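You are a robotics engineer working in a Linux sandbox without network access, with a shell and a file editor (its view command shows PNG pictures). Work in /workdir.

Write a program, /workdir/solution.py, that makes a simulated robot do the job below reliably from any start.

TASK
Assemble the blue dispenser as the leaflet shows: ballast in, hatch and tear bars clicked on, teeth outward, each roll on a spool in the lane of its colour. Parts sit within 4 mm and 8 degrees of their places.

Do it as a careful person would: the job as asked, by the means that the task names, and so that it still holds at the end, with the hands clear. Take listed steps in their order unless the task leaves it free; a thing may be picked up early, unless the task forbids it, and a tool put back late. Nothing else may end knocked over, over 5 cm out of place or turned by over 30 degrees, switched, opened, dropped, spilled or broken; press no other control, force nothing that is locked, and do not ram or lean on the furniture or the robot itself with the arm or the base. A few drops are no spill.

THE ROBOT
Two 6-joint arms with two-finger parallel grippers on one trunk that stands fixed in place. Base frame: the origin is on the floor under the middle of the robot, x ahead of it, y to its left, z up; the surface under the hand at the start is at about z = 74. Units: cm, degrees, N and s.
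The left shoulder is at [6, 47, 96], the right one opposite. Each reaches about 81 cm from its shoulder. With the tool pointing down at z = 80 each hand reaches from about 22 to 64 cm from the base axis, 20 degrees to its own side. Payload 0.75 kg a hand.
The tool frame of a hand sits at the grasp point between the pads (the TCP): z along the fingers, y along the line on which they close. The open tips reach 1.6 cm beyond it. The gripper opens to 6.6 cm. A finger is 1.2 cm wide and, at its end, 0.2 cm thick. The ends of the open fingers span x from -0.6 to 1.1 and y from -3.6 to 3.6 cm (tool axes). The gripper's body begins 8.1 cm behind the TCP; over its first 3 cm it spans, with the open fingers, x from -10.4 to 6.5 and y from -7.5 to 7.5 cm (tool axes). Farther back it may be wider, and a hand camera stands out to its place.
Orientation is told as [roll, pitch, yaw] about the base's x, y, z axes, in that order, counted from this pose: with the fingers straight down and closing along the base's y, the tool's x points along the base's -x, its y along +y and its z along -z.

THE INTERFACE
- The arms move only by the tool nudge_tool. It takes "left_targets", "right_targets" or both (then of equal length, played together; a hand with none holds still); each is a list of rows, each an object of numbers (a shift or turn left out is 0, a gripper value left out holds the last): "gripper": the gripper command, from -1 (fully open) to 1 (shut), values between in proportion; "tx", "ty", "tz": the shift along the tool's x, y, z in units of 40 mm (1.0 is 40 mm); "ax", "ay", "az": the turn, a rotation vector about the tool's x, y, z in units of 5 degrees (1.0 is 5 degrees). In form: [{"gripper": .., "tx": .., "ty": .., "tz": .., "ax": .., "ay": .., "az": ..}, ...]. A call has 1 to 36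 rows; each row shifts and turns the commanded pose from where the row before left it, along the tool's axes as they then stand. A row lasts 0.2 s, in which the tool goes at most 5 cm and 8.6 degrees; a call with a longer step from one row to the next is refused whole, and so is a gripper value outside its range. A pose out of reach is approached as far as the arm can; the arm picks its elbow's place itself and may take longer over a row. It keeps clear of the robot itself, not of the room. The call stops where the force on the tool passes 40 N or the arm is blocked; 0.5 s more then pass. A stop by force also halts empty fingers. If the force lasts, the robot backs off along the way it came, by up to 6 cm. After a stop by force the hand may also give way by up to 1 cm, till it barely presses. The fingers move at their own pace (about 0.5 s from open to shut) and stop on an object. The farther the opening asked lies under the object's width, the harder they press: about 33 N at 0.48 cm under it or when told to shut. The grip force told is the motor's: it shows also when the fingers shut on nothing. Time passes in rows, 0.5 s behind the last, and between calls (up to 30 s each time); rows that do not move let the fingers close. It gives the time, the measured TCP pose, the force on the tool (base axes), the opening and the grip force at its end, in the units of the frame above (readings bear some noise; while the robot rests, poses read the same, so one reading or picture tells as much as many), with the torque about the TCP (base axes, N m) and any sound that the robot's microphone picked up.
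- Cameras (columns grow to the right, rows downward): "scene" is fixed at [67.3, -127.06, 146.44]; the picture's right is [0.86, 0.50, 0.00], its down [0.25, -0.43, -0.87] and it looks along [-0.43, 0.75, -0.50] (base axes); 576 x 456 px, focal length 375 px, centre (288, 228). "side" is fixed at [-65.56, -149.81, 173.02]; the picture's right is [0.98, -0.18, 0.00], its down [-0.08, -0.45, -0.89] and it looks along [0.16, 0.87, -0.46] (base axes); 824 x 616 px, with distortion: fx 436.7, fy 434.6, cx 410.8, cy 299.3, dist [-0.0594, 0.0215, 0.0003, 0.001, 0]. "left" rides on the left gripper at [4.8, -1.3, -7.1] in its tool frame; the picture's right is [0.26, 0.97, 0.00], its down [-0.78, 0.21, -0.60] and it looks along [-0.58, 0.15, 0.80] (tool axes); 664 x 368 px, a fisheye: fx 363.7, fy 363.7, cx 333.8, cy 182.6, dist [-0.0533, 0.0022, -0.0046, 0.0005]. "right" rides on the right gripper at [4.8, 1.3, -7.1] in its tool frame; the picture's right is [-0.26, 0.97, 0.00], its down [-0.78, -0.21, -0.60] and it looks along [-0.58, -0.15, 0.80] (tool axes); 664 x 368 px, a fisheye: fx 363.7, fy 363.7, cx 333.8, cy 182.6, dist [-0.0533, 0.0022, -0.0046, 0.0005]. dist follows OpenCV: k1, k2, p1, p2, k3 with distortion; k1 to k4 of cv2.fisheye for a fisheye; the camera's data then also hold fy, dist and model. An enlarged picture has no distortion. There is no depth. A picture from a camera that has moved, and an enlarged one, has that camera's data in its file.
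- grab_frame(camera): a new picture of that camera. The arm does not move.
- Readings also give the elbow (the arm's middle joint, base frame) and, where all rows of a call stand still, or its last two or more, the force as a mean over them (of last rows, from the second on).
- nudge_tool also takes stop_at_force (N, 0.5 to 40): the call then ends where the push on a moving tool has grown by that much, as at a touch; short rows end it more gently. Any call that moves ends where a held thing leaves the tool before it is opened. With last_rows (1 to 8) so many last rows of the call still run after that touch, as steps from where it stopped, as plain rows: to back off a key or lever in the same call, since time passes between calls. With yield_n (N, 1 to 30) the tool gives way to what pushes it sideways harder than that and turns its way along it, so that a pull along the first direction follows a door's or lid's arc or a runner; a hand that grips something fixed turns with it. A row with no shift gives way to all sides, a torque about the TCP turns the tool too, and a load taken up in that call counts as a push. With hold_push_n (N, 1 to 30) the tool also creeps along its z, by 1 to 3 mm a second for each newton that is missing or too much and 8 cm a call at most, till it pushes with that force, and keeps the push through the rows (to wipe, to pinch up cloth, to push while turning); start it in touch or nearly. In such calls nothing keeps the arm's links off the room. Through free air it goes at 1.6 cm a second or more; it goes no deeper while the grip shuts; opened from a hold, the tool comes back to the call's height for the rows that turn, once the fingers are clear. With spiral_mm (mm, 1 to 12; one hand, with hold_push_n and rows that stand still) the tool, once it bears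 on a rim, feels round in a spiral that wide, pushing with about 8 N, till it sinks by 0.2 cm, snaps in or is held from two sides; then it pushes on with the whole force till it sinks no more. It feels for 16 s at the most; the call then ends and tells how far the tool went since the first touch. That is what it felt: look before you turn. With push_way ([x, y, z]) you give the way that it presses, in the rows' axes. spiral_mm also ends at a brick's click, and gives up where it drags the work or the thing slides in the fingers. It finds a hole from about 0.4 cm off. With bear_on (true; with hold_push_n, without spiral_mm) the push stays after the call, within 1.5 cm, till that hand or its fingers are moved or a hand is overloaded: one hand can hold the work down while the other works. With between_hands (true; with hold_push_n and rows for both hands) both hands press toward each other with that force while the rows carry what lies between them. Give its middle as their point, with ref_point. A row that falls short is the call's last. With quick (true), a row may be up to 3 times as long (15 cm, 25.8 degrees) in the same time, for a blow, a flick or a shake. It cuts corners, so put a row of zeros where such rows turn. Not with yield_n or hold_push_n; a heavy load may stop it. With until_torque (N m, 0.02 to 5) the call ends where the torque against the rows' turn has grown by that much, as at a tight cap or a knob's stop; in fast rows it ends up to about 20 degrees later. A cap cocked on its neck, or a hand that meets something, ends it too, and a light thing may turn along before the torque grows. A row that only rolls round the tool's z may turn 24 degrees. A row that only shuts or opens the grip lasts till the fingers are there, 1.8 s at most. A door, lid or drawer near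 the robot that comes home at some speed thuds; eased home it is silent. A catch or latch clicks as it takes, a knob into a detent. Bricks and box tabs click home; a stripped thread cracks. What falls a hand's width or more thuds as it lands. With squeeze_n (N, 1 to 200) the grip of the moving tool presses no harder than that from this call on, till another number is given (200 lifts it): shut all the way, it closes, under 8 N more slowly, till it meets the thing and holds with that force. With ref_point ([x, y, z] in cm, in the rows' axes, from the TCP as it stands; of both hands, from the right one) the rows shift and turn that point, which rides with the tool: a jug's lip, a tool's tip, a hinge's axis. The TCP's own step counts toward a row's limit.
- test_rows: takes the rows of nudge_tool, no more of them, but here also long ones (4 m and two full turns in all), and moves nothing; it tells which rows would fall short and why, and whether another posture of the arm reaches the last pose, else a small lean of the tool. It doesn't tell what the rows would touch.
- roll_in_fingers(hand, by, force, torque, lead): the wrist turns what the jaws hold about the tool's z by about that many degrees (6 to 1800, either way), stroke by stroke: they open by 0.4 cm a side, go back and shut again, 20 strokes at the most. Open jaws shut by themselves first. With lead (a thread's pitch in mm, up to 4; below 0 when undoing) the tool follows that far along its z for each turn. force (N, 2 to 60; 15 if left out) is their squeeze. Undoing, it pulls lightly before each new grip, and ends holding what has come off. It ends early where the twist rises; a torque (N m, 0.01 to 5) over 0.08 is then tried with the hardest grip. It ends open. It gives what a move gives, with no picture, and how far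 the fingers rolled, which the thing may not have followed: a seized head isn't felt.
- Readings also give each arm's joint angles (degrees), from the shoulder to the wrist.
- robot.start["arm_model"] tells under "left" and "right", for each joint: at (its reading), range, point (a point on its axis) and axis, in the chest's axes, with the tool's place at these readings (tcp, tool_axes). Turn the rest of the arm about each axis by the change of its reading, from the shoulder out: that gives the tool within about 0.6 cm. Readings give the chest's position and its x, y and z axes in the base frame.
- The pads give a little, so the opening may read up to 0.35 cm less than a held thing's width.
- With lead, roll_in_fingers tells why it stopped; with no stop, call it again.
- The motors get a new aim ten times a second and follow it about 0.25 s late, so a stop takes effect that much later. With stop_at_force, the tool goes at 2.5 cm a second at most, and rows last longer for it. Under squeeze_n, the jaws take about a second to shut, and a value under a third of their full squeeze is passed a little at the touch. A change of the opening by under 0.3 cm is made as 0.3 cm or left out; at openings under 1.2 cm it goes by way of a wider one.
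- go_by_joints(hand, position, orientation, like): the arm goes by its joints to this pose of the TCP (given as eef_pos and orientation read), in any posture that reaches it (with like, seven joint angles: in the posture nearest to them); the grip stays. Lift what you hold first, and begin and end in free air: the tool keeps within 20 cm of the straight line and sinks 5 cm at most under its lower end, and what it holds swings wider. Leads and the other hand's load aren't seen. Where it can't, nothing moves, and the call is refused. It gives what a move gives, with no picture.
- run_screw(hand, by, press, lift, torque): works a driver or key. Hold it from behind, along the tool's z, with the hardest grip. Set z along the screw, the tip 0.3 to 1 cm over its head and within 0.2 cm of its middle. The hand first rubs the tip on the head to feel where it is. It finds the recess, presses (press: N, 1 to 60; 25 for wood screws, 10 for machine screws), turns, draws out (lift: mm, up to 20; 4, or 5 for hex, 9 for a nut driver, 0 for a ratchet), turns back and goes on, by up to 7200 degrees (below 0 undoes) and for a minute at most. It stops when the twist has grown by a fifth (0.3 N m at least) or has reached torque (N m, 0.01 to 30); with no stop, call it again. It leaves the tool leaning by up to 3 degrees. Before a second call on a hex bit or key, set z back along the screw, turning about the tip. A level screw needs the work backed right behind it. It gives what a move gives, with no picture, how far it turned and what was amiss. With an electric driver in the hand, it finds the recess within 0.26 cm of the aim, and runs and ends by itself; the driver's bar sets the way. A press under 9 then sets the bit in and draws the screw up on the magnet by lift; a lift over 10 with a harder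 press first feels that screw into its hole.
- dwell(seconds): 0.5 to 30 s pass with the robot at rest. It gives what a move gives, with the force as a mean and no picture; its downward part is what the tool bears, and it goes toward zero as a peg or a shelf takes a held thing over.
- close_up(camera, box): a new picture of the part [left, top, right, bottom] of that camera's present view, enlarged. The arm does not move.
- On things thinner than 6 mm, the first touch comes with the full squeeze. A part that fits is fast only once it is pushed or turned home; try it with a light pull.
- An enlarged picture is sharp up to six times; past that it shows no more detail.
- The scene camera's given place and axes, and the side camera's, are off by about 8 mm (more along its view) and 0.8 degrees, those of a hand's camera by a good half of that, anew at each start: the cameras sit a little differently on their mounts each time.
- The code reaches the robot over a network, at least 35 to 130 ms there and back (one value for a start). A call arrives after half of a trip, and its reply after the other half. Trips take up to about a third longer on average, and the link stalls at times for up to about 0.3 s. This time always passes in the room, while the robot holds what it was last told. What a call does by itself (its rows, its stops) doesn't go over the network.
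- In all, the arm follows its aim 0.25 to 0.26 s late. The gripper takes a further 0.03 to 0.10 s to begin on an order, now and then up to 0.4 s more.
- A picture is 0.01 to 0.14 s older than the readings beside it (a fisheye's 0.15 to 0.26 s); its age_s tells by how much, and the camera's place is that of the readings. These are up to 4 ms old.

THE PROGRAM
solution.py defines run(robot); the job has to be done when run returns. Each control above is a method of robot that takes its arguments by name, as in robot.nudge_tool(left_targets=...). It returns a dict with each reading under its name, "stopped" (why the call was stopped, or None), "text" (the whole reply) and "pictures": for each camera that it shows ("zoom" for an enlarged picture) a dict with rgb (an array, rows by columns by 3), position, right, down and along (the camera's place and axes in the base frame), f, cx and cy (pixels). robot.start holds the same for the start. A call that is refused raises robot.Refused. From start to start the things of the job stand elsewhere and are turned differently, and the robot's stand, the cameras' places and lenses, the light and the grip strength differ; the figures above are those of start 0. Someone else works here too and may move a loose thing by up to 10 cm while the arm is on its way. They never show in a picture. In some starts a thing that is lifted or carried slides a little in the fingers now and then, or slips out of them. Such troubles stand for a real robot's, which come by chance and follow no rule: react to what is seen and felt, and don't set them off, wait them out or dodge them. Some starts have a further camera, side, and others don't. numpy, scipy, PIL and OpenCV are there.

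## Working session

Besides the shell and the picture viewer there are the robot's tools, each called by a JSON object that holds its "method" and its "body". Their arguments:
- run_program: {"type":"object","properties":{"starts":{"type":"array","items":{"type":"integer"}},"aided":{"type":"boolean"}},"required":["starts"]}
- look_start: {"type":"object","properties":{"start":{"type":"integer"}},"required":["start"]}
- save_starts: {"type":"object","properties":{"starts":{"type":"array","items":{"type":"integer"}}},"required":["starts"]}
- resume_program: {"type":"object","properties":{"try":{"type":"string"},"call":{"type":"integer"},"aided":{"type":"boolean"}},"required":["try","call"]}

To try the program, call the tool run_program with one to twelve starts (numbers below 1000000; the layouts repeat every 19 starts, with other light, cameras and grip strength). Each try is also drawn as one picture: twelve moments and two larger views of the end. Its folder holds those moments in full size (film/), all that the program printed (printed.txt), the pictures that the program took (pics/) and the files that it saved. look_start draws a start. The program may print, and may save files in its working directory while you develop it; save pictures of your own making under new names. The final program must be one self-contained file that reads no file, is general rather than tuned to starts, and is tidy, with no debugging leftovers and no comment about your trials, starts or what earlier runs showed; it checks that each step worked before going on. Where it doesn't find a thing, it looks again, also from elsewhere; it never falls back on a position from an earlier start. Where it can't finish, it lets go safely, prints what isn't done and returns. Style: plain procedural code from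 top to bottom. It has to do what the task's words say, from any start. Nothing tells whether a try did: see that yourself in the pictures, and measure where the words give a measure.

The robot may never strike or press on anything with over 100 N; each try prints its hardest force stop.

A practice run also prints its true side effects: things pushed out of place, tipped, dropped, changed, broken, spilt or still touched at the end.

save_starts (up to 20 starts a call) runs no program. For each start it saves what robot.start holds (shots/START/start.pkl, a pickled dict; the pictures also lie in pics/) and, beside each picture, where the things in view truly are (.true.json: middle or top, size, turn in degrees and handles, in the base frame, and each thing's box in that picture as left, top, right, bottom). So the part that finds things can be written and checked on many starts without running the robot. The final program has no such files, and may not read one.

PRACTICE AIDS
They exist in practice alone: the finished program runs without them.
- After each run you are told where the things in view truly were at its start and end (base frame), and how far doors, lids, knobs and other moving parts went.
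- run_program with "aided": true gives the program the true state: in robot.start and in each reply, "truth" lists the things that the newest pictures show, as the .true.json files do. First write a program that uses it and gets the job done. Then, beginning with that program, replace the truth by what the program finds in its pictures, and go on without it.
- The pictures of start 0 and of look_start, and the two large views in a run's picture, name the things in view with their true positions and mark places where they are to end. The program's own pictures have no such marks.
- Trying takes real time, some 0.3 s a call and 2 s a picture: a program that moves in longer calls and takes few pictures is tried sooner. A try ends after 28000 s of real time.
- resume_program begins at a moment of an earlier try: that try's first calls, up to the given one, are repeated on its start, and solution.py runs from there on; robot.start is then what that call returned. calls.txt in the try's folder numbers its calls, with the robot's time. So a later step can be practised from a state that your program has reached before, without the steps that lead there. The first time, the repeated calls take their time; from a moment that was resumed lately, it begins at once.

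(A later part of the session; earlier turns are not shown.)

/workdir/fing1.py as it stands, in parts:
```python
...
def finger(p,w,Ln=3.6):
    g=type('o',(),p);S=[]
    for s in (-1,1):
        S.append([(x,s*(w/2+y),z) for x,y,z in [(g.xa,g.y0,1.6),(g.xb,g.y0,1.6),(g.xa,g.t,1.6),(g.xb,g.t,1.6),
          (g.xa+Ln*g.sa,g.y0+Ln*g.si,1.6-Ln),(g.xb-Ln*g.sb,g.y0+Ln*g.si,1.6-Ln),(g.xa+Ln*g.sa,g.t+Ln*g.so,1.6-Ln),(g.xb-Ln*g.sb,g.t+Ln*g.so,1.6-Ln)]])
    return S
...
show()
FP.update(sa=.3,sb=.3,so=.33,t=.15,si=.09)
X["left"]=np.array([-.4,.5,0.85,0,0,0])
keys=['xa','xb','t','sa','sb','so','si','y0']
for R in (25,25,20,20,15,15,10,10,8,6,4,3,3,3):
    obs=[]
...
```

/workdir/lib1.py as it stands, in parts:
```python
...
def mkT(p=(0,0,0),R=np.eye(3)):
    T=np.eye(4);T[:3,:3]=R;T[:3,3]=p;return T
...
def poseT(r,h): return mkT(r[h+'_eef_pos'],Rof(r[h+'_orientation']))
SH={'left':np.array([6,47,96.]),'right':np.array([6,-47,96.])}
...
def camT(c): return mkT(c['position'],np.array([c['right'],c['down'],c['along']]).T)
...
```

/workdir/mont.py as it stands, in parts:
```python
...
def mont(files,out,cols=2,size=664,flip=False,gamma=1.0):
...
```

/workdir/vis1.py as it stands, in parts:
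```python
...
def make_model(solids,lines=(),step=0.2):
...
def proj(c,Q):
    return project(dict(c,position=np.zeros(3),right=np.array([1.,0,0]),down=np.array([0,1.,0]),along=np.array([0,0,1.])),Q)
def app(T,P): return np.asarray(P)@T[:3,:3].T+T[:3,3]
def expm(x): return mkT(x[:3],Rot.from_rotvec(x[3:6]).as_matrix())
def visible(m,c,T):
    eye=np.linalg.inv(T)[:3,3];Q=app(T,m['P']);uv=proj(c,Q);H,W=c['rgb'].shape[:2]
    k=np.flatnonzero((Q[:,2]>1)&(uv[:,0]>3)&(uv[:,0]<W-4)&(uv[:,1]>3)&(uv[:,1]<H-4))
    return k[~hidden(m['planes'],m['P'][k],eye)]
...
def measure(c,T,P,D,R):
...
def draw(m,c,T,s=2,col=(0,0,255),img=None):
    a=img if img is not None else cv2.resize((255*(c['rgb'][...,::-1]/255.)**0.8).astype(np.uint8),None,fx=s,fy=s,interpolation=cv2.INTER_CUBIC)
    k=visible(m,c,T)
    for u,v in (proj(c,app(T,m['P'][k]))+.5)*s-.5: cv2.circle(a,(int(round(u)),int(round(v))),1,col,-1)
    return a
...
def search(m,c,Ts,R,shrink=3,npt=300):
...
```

View /workdir/v/a.png

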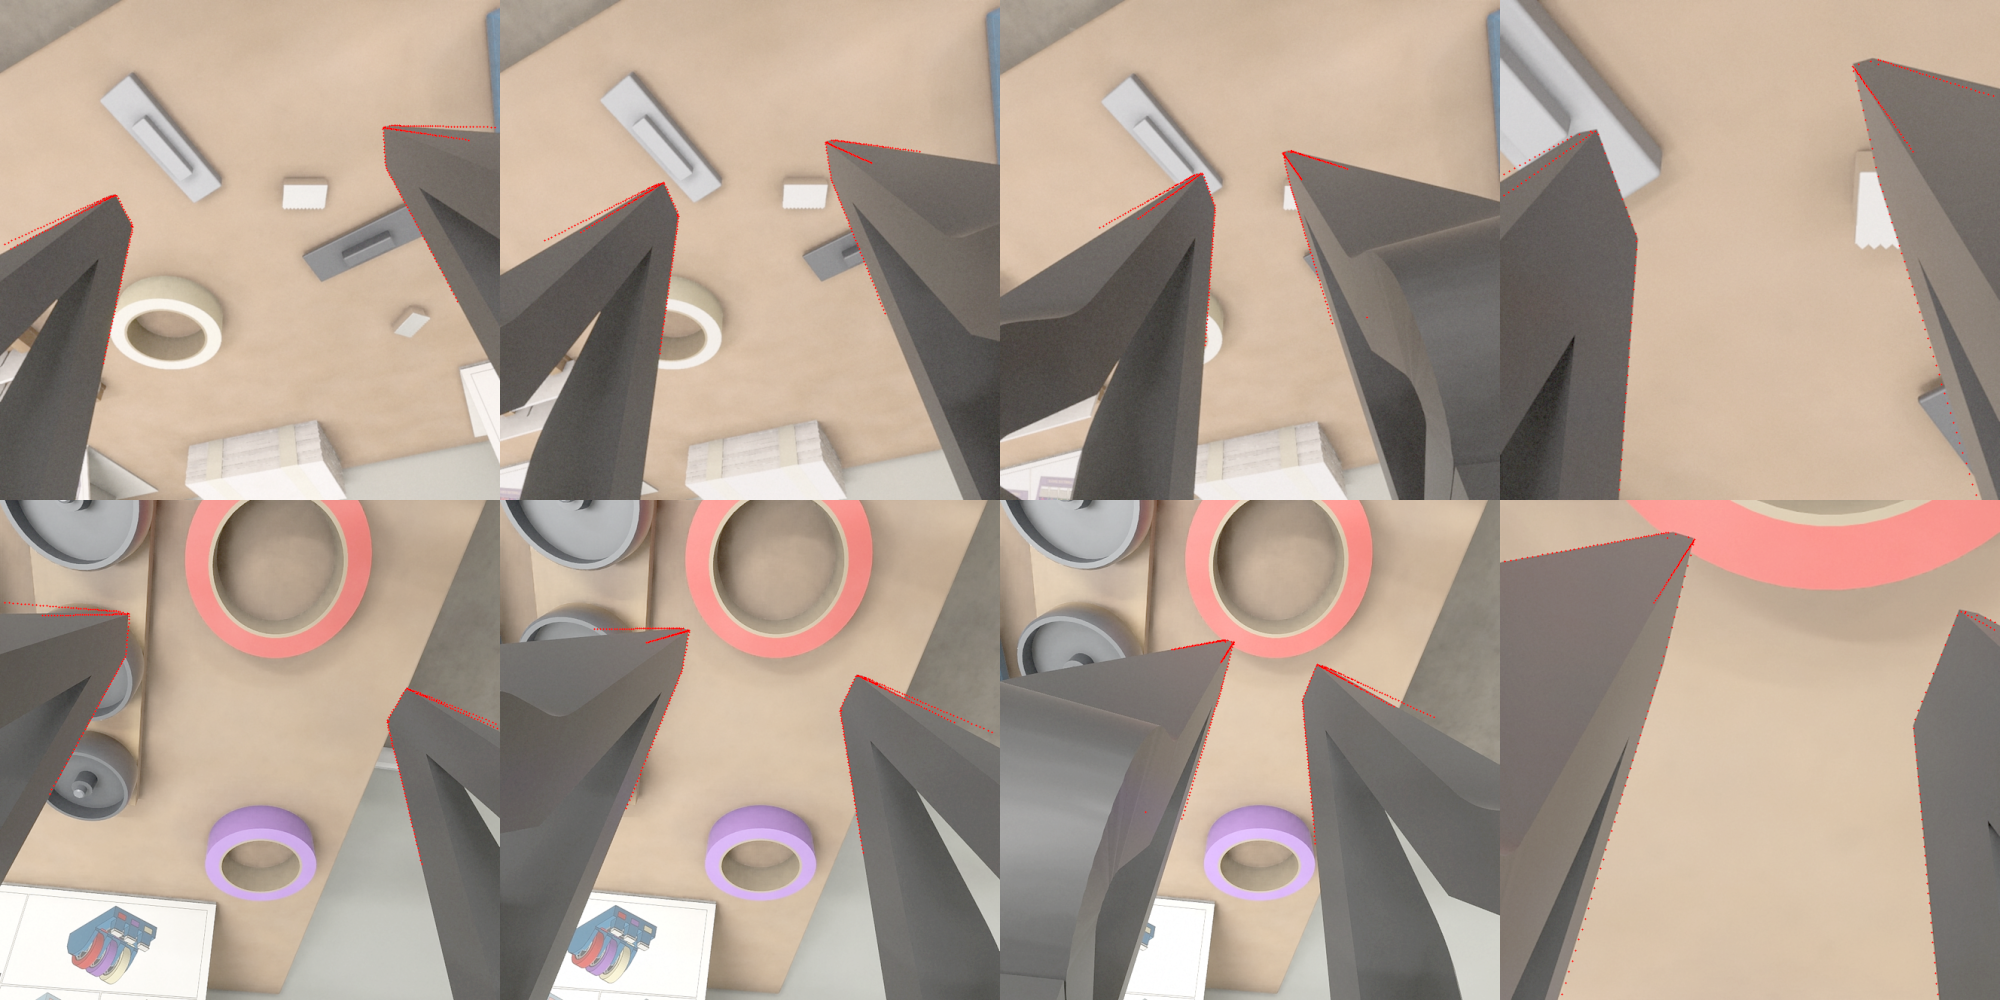

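```bash
cd /workdir && sed -i "s/(g.xa+Ln\*g.sa,g.t+Ln\*g.so,1.6-Ln)/(g.xa+Ln*g.sa2,g.t+Ln*g.so,1.6-Ln)/; s/FP.update(sa=.3,sb=.3,so=.33,t=.15,si=.09)/FP.update(sa=.25,sa2=.21,sb=.32,so=.4,t=.16,si=.085)/; s/'si','y0'\]/'si','y0','sa2']/; s/for R in (25,25,20,20,15,15,10,10,8,6,4,3,3,3)/for R in (15,15,10,10,8,6,6,4,4,3,3,3)/" fing1.py && python3 fing1.py
```

```text
[0.01 0.42 0.36 0.02 0.16 0.26 0.48 0.01] [ 0.06 -0.22  0.3   0.04 -0.8  -0.9   0.51  0.11  0.12  0.65 -0.73 -0.41  0.08  0.27  0.78  1.11  0.21 -0.21 -0.22 -0.91 -0.26  0.46  0.03  0.32  0.52]
[[-0.26 -0.77 -0.58  4.22]
 [ 0.97 -0.21 -0.15  1.18]
 [-0.   -0.6   0.8  -7.05]
 [ 0.    0.    0.    1.  ]]
15 [0.019, 0.336, 0.425, -0.375, 0.222, 0.063, -0.482, 0.532, 0.914, 0.21, 0.743, -0.15, 0.493, -0.493, 0.171, 0.215, 0.354, 0.447, 0.097, -0.016, 0.197] 1.498830816690796
15 [0.024, 0.398, 0.41, -0.027, 0.208, -0.015, -0.442, 0.549, 0.924, 0.271, 0.526, -0.376, 0.497, -0.497, 0.172, 0.194, 0.363, 0.433, 0.1, -0.013, 0.196] 0.9877895662412333
10 [0.015, 0.403, 0.409, 0.011, 0.273, -0.118, -0.403, 0.554, 0.932, 0.334, 0.291, -0.294, 0.499, -0.499, 0.192, 0.191, 0.364, -19.032, 0.1, -0.013, 0.196] 0.7378345175891337
10 [3.467, 10.713, 8.178, 0.0, -0.007, -0.002, -3.778, 10.847, 8.599, 0.015, 0.119, -0.262, -12.835, 12.835, 0.178, 0.141, 0.364, -19.032, -1.867, 8.002, 0.196] 1.23352352181477Traceback (most recent call last):
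  File "/workdir/fing1.py", line 43, in <module>
    uv,n,off,wt=measure(c,T,m['P'][k],m['D'][k],R)
                ~~~~~~~^^^^^^^^^^^^^^^^^^^^^^^^^^^
  File "<string>", line 58, in measure
cv2.error: OpenCV(4.12.0) /io/opencv/modules/imgproc/src/imgwarp.cpp:1703: error: (-215:Assertion failed) !_map1.empty() in function 'remap'
```

View /workdir/v/a.png

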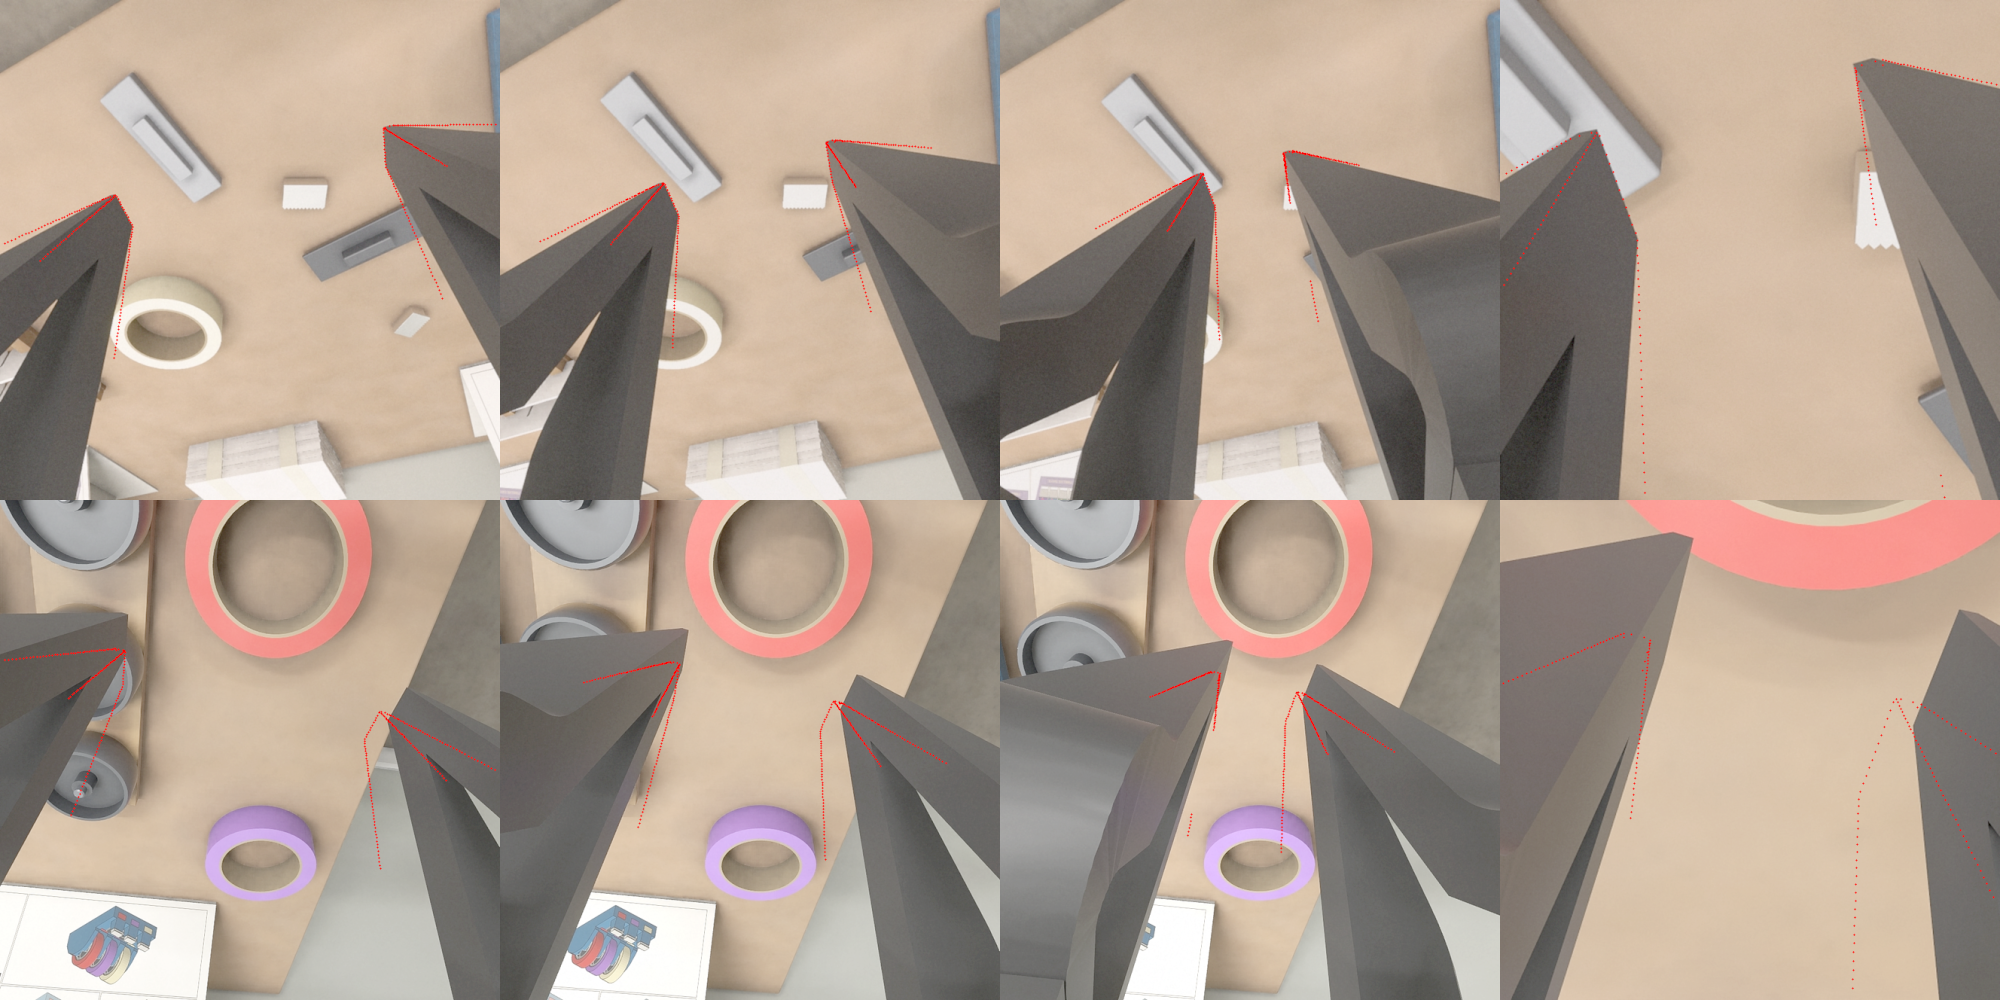

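```bash
cd /workdir && sed -i "s/g.xa+Ln\*g.sa2/g.xa+Ln*g.sa/; s/FP.update(sa=.25,sa2=.21,sb=.32,so=.4,t=.16,si=.085)/FP.update(sa=.195,sb=.364,so=.433,t=.172,si=.1)/; s/'si','y0','sa2'\]/'si','y0']/; s/for R in (15,15,10,10,8,6,6,4,4,3,3,3)/for R in (15,10,8,6,6,4,4,3,3,3)/" fing1.py && python3 fing1.py
```

```text
[0.01 0.42 0.36 0.02 0.16 0.26 0.48 0.01] [ 0.06 -0.22  0.3   0.04 -0.8  -0.9   0.51  0.11  0.12  0.65 -0.73 -0.41  0.08  0.27  0.78  1.11  0.21 -0.21 -0.22 -0.91 -0.26  0.46  0.03  0.32  0.52]
[[-0.26 -0.77 -0.58  4.22]
 [ 0.97 -0.21 -0.15  1.18]
 [-0.   -0.6   0.8  -7.05]
 [ 0.    0.    0.    1.  ]]
15 [0.037, 0.357, 0.419, -0.27, 0.12, 0.019, -0.437, 0.542, 0.897, 0.216, 0.454, -0.322, 0.495, -0.495, 0.163, 0.192, 0.369, 0.455, 0.105, -0.015] 1.1838785422276614
10 [0.026, 0.406, 0.406, 0.032, 0.193, -0.024, -0.407, 0.565, 0.916, 0.374, 0.307, -0.322, 0.499, -0.499, 0.171, 0.191, 0.363, 0.442, 0.1, -0.012] 0.7061974164487839
8 [0.023, 0.416, 0.399, 0.077, 0.214, -0.027, -0.392, 0.568, 0.917, 0.385, 0.22, -0.308, 0.499, -0.499, 0.172, 0.191, 0.361, 0.44, 0.099, -0.011] 0.6203157364551979
6 [0.023, 0.415, 0.395, 0.07, 0.213, -0.025, -0.385, 0.566, 0.914, 0.365, 0.182, -0.304, 0.499, -0.499, 0.172, 0.192, 0.361, 0.439, 0.099, -0.011] 0.5616570228119808
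6 [0.024, 0.416, 0.394, 0.071, 0.207, -0.025, -0.382, 0.566, 0.914, 0.365, 0.166, -0.302, 0.499, -0.499, 0.172, 0.192, 0.361, 0.44, 0.1, -0.011] 0.5577646467605453
4 [0.025, 0.408, 0.392, 0.025, 0.198, -0.016, -0.381, 0.559, 0.911, 0.318, 0.162, -0.305, 0.499, -0.499, 0.173, 0.192, 0.362, 0.441, 0.1, -0.01] 0.47592905889691617
4 [0.027, 0.407, 0.392, 0.021, 0.187, -0.015, -0.381, 0.557, 0.911, 0.312, 0.163, -0.304, 0.499, -0.499, 0.173, 0.192, 0.362, 0.441, 0.1, -0.01] 0.472170517072025
3 [0.028, 0.401, 0.391, -0.012, 0.177, -0.009, -0.382, 0.551, 0.91, 0.274, 0.168, -0.306, 0.499, -0.499, 0.174, 0.193, 0.362, 0.442, 0.101, -0.01] 0.41533093926283593
3 [0.03, 0.399, 0.391, -0.021, 0.166, -0.008, -0.383, 0.55, 0.91, 0.265, 0.176, -0.306, 0.499, -0.499, 0.175, 0.192, 0.362, 0.442, 0.101, -0.01] 0.41003304034988686
3 [0.031, 0.398, 0.391, -0.024, 0.16, -0.008, -0.384, 0.549, 0.91, 0.26, 0.181, -0.306, 0.499, -0.499, 0.175, 0.192, 0.363, 0.443, 0.101, -0.01] 0.40772513357899953
right [[-0.25 -0.78 -0.58  4.21]
 [ 0.97 -0.21 -0.15  1.19]
 [-0.   -0.6   0.8  -7.01]
 [ 0.    0.    0.    1.  ]]
left [[ 0.26 -0.78 -0.57  3.76]
 [ 0.97  0.21  0.15 -1.4 ]
 [ 0.   -0.59  0.8  -6.79]
 [ 0.    0.    0.    1.  ]]
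```

View /workdir/v/a.png

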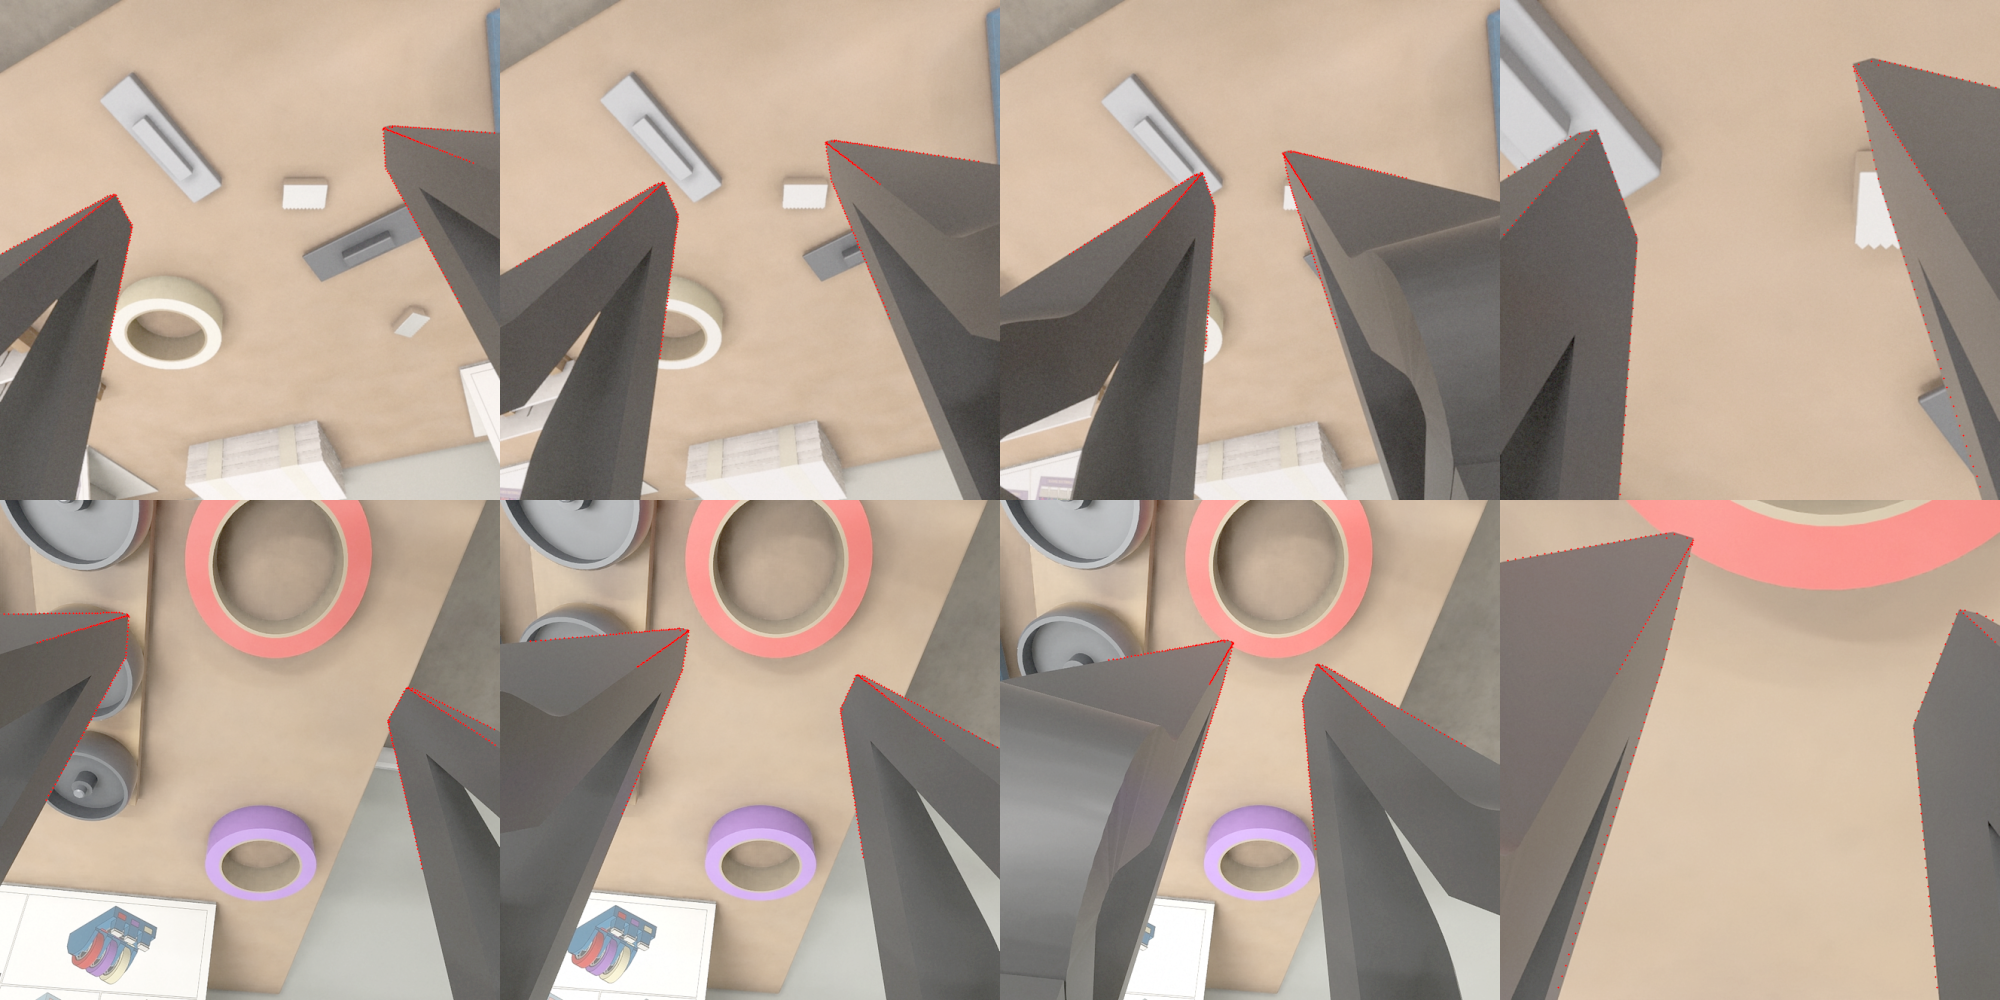

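```bash
cd /workdir && cat > fing2.py <<'E'
exec(open('lib1.py').read());exec(open('vis1.py').read())
from mont import mont
import itertools
def finger(w,Ln=3.6,c=0.36):
    return [[(c+x,s*(w/2+y),z) for d in (0,Ln) for x in (.5+.192*d,-.5-.363*d) for y in (-.01+.101*d,.175+.443*d) for z in [1.6-d]] for s in (-1,1)]
m=make_model(finger(6.6),step=.08);k=m['P'][:,2]>-1.9
m={a:(b[k] if a!='planes' else b) for a,b in m.items()}
def fitp(m,c,T,Rs):
    T0=T
    x=np.zeros(6)
    for R in Rs:
        k=visible(m,c,T);P=m['P'][k];uv,n,off,w=measure(c,T,P,m['D'][k],R);tgt=uv+n*off[:,None]
        for it in range(3):
            uv=proj(c,app(T,P));e=((tgt-uv)*n).sum(1)
            Jm=np.array([((proj(c,app(T0@expm(x+1e-4*d),P))-uv)*n).sum(1)/1e-4 for d in np.eye(6)]).T
            ww=w/(1+(e/(0.25*R))**2)**2;pr=np.diag([.1]*3+[2e5]*3)
            x=x+np.linalg.solve(Jm.T@(Jm*ww[:,None])+pr,Jm.T@(ww*e)-pr@x);T=T0@expm(x)
    return T,np.mean(w*(np.abs(e)<1))
out=[];ims=[]
for s in range(19):
    d=pickle.load(open(f'shots/{s}/start.pkl','rb'))
    for h in SH:
        c=d['pictures'][h];M=np.linalg.inv(poseT(d,h))@camT(c);T=np.linalg.inv(M)
        best=None
        for sc,T1 in search(m,c,[mkT([0,0,dz])@T for dz in np.arange(-1.2,1.3,.3)],50,shrink=2)[:3]:
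            T1=mkT(T1[:3,3],T[:3,:3])
            f=fitp(m,c,T1,(10,8,6,4,3,3))
            if best is None or f[1]>best[1]: best=f
        Mt=np.linalg.inv(best[0]);dd=np.r_[Mt[:3,3]-M[:3,3],Rot.from_matrix(Mt[:3,:3]@M[:3,:3].T).as_rotvec(degrees=True)]
        print(s,h,M[:3,3],dd,round(best[1],2));out.append(dd);ims.append(draw(m,c,best[0],1))
out=np.array(out);print(np.median(out,0),out.mean(0),out.std(0))
mont(ims[:20],'v/a.png',4,500)
E
python3 fing2.py
```

```text
0 left [ 4.78 -1.29 -7.2 ] [ 0.26 -0.18  0.3  -0.12  0.07 -0.06] 0.8
0 right [ 4.77  1.28 -7.11] [ 0.32 -0.45  0.06  0.28  0.09 -0.25] 0.82
1 left [ 4.81 -1.28 -7.24] [ 0.51 -0.16  0.46 -0.15  0.11  0.23] 0.87
1 right [ 4.73  1.31 -7.08] [-0.05  0.04  0.47 -0.14  0.12  0.11] 0.87
2 left [ 4.8 -1.3 -7.2] [ 0.44 -0.19 -0.33  0.07  0.17 -0.1 ] 0.88
2 right [ 4.85  1.3  -7.04] [-0.16 -0.23 -0.76 -0.23  0.06  0.34] 0.94
3 left [ 5.01 -1.34 -7.01] [-0.64  0.27 -0.43 -0.05  0.07  0.07] 0.82
3 right [ 4.74  1.28 -7.07] [-0.54 -0.25  0.08  0.06 -0.02  0.03] 0.78
4 left [ 4.83 -1.27 -7.21] [ 0.44 -0.06  0.16  0.04  0.15  0.01] 0.92
4 right [ 4.75  1.31 -7.08] [ 0.08  0.05  0.47  0.29  0.02 -0.51] 0.84
5 left [ 4.8  -1.25 -7.21] [-0.07  0.07  0.84 -0.04  0.2   0.12] 0.82
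5 right [ 4.74  1.31 -7.1 ] [ 0.31  0.07 -0.28 -0.16  0.11  0.18] 0.86
6 left [ 4.79 -1.3  -7.22] [ 0.63  0.33 -0.48  0.03  0.22 -0.06] 0.86
6 right [ 4.73  1.32 -7.06] [ 0.15  0.46  0.43 -0.05  0.12 -0.13] 0.85
7 left [ 4.79 -1.28 -7.2 ] [-0.34  0.06  0.3   0.06  0.1   0.04] 0.91
7 right [ 4.79  1.34 -7.08] [ 0.08 -0.34  0.43  0.11  0.2  -0.04] 0.83
8 left [ 4.78 -1.29 -7.21] [ 0.06  0.18 -0.27  0.09  0.08 -0.25] 0.85
8 right [ 4.76  1.31 -7.09] [ 0.   -0.48  0.02 -0.11  0.02  0.08] 0.84
9 left [ 4.82 -1.26 -7.22] [-0.69 -0.14  0.44  0.03  0.02 -0.32] 0.86
9 right [ 4.78  1.27 -7.05] [-0.23 -0.04  0.07  0.02 -0.07  0.06] 0.82
10 left [ 4.8  -1.28 -7.22] [-0.03  0.49 -0.03  0.04 -0.01 -0.24] 0.9
10 right [ 4.72  1.29 -7.08] [ 0.31  0.43 -0.06 -0.14  0.14  0.08] 0.87
11 left [ 4.78 -1.28 -7.24] [ 0.25  0.25  0.23 -0.07  0.1   0.26] 0.86
11 right [ 4.75  1.29 -7.08] [-0.27  0.09  0.58 -0.38 -0.02  0.69] 0.82
12 left [ 4.81 -1.28 -7.19] [-0.08 -0.11 -0.68 -0.08  0.03 -0.1 ] 0.87
12 right [ 4.72  1.3  -7.09] [ 0.03  0.15  0.04 -0.05  0.2   0.08] 0.84
13 left [ 4.79 -1.26 -7.21] [-0.06 -0.16  0.49  0.24  0.19 -0.24] 0.85
13 right [ 4.75  1.29 -7.11] [ 0.54  0.05  0.11  0.11 -0.08 -0.23] 0.87
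14 left [ 4.81 -1.27 -7.22] [-0.58 -0.28  0.55  0.12  0.14 -0.2 ] 0.92
14 right [ 4.73  1.27 -7.08] [ 0.11 -0.17  0.95  0.18 -0.12 -0.25] 0.83
15 left [ 4.8  -1.26 -7.24] [ 0.09  0.24  0.55  0.01 -0.1  -0.08] 0.89
15 right [ 4.75  1.28 -7.09] [-0.14  0.26  0.13  0.12  0.01 -0.23] 0.87
16 left [ 4.81 -1.31 -7.22] [-0.27  0.34  0.26  0.05  0.   -0.17] 0.92
16 right [ 4.74  1.31 -7.09] [ 0.7   0.12  0.18 -0.04 -0.04  0.03] 0.88
17 left [ 4.78 -1.28 -7.2 ] [ 0.26 -0.03 -0.01 -0.27 -0.04  0.25] 0.84
17 right [ 4.74  1.28 -7.09] [-0.32 -0.24  0.34  0.1  -0.09  0.02] 0.84
18 left [ 4.81 -1.25 -7.19] [ 0.5   0.58  0.13 -0.04  0.19  0.03] 0.88
18 right [ 4.74  1.3  -7.1 ] [ 0.1  -0.04 -0.53  0.12  0.08 -0.16] 0.88
[ 0.07  0.04  0.15  0.03  0.07 -0.02] [ 0.04  0.03  0.14  0.    0.06 -0.02] [0.35 0.26 0.39 0.14 0.09 0.21]
```

```bash
cd /workdir && python3 an4.py 2>&1 | head -30; python3 - <<'E'
import pickle
exec(open('lib1.py').read())
L=pickle.load(open('runs/008_start8/log.pkl','rb'))
e=[e for e in L if e['kind']=='move'][3]
print(e['r']['text']); print(e['r'].keys())
E
```

```text
===== ()
9 rms [0.04, 0.037, 0.047, 0.167, 0.144, 0.133] body [-0.05  0.35  0.43]
    [0.61, 0.31, -0.2, -1.07, -1.47, 3.87] | [-0.02, 0.07, 0.09, -0.45, -0.24, 0.15]
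    [1.2, -0.47, 0.54, -2.36, -0.15, 0.52] | [-0.3, 0.18, 0.78, -0.06, 0.01, 0.13]
8 rms [0.038, 0.029, 0.054, 0.13, 0.115, 0.087] body [0.15 0.25 0.11]
    [0.75, 0.28, 0.01, -2.49, -0.77, 3.94] | [-0.47, 0.08, -0.01, -0.23, 0.07, 0.4]
    [0.38, -0.07, 0.22, -1.4, -1.37, 0.08] | [0.16, 0.12, -0.23, -0.12, -0.13, -0.11]
16 rms [0.032, 0.031, 0.038, 0.107, 0.114, 0.062] body [-0.3   0.08  0.78]
    [0.92, 0.5, -0.52, -1.28, -1.12, -0.91] | [-0.04, -0.71, -0.3, -0.17, -0.05, -0.11]
    [1.49, -0.09, 0.28, -1.96, 1.71, -1.3] | [0.23, 0.08, 0.39, -0.16, 0.15, 0.01]
11 rms [0.048, 0.035, 0.06, 0.178, 0.173, 0.107] body [-0.07  0.32  0.13]
    [1.09, 0.19, -0.05, -2.53, 0.28, 2.93] | [0.08, -0.2, 0.54, -0.08, 0.22, 0.39]
    [0.83, 0.5, -0.5, -1.44, 2.57, 0.1] | [0.34, -0.24, -0.08, 0.07, -0.25, -0.19]
===== ('flex',)
9 rms [0.034, 0.029, 0.045, 0.135, 0.114, 0.088] body [-0.03  0.32  0.41]
    [0.58, 0.22, -0.13, -0.95, -1.43, 3.88] | [-0.02, 0.03, 0.16, -0.46, -0.23, 0.14] | [-0.0, -0.01, 0.0, 0.82, 0.57, -0.03]
    [1.17, -0.37, 0.37, -2.38, -0.12, 0.5] | [-0.3, 0.15, 0.82, -0.01, 0.01, 0.11] | [-0.0, -0.02, 0.03, 0.73, 0.39, -0.05]
8 rms [0.036, 0.028, 0.05, 0.115, 0.1, 0.085] body [0.18 0.26 0.11]
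    [0.72, 0.32, -0.32, -2.45, -0.69, 3.92] | [-0.48, 0.05, 0.02, -0.22, 0.08, 0.42] | [0.0, -0.01, 0.1, 0.39, 0.32, -0.0]
    [0.35, 0.14, -0.95, -1.39, -1.41, 0.02] | [0.16, 0.11, -0.25, -0.07, -0.15, -0.1] | [0.0, -0.02, 0.32, 0.13, 0.2, -0.01]
16 rms [0.028, 0.031, 0.037, 0.094, 0.101, 0.053] body [-0.28  0.04  0.78]
    [0.93, 0.31, -0.35, -1.24, -1.1, -0.88] | [-0.04, -0.74, -0.26, -0.17, -0.04, -0.12] | [0.0, 0.01, -0.03, 0.44, 0.37, 0.01]
    [1.46, -0.21, 0.18, -1.98, 1.7, -1.34] | [0.23, 0.06, 0.42, -0.14, 0.14, 0.0] | [-0.0, 0.01, 0.04, 0.31, 0.22, -0.02]
11 rms [0.048, 0.035, 0.055, 0.131, 0.121, 0.082] body [-0.11  0.38  0.11]
    [1.1, -0.15, 0.37, -2.47, 0.32, 2.97] | [0.08, -0.24, 0.61, -0.1, 0.21, 0.39] | [0.0, 0.02, -0.08, 0.79, 0.25, -0.04]
    [0.78, 0.1, 0.47, -1.51, 2.57, 0.05] | [0.33, -0.29, 0.04, 0.1, -0.25, -0.19] | [0.0, 0.03, -0.27, 0.69, 0.75, -0.01]
===== ('flex', 'base', 'gain', 'play')
9 rms [0.028, 0.02, 0.037, 0.107, 0.091, 0.071] body [-0.04  0.28  0.36]
    [0.62, -0.04, -0.65, -0.9, -1.0, 4.02] | [-0.02, 0.05, 0.11, -0.49, -0.19, 0.17] | [-0.0, -0.02, 0.14, 0.09, -0.02, 0.0] | [-0.02, -0.08, -0.08, -0.4, 0.17, 0.04] | [-0.0, 0.002, 0.001, -0.002, -0.004, 0.0] | [0.0, -0.01, -0.16, 0.05, 0.01, 0.0]
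    [1.02, -1.07, 0.08, -2.09, 0.49, 0.32] | [-0.32, 0.19, 0.71, -0.05, 0.03, 0.11] | [-0.0, 0.1, 0.03, 0.08, 0.09, -0.0] | [0.02, 0.08, -0.19, 0.14, 0.51, 0.06] | [0.002, -0.008, -0.0, -0.007, -0.004, 0.001] | [-0.0, -0.27, 0.02, -0.06, -0.08, -0.28]
clock: 13.4
left_eef_pos: [30.03, 35.03, 99.55]
left_orientation: [-0.3, 0.9, 0.0]
left_contact_force: [9.1, -6.6, 3.5]
left_ft_torque: [0.18, 0.21, 0.02]
left_opening: 6.59
left_grasp_force: 0.0
left_joint angles: [26.0, -15.2, 0.0, 118.6, 0.7, 77.2, 25.9]
left_elbow: [4.1, 47.9, 126.5]
right_eef_pos: [43.52, -27.55, 92.72]
right_orientation: [-7.3, -23.1, 122.0]
right_contact_force: [13.8, 4.5, -0.9]
right_ft_torque: [-0.14, 0.31, 0.2]
right_opening: 6.59
right_grasp_force: 0.0
right_joint angles: [16.2, 15.6, 0.0, 98.7, 26.3, 67.0, -115.0]
right_elbow: [19.32, -43.09, 123.32]
right joints allow a turn about the tool's z of: [290.0, -60.0]
chest position: [0.0, 0.01, 96.0]
chest axes: [[1.0, 0.0, 0.0], [0.0, 1.0, 0.0], [0.0, 0.0, 1.0]]
dict_keys(['stopped', 'text', 'clock', 'left_eef_pos', 'left_orientation', 'left_contact_force', 'left_ft_torque', 'left_opening', 'left_grasp_force', 'left_joint angles', 'left_elbow', 'right_eef_pos', 'right_orientation', 'right_contact_force', 'right_ft_torque', 'right_opening', 'right_grasp_force', 'right_joint angles', 'right_elbow', "right joints allow a turn about the tool's z of", 'chest position', 'chest axes', 'truth'])
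```

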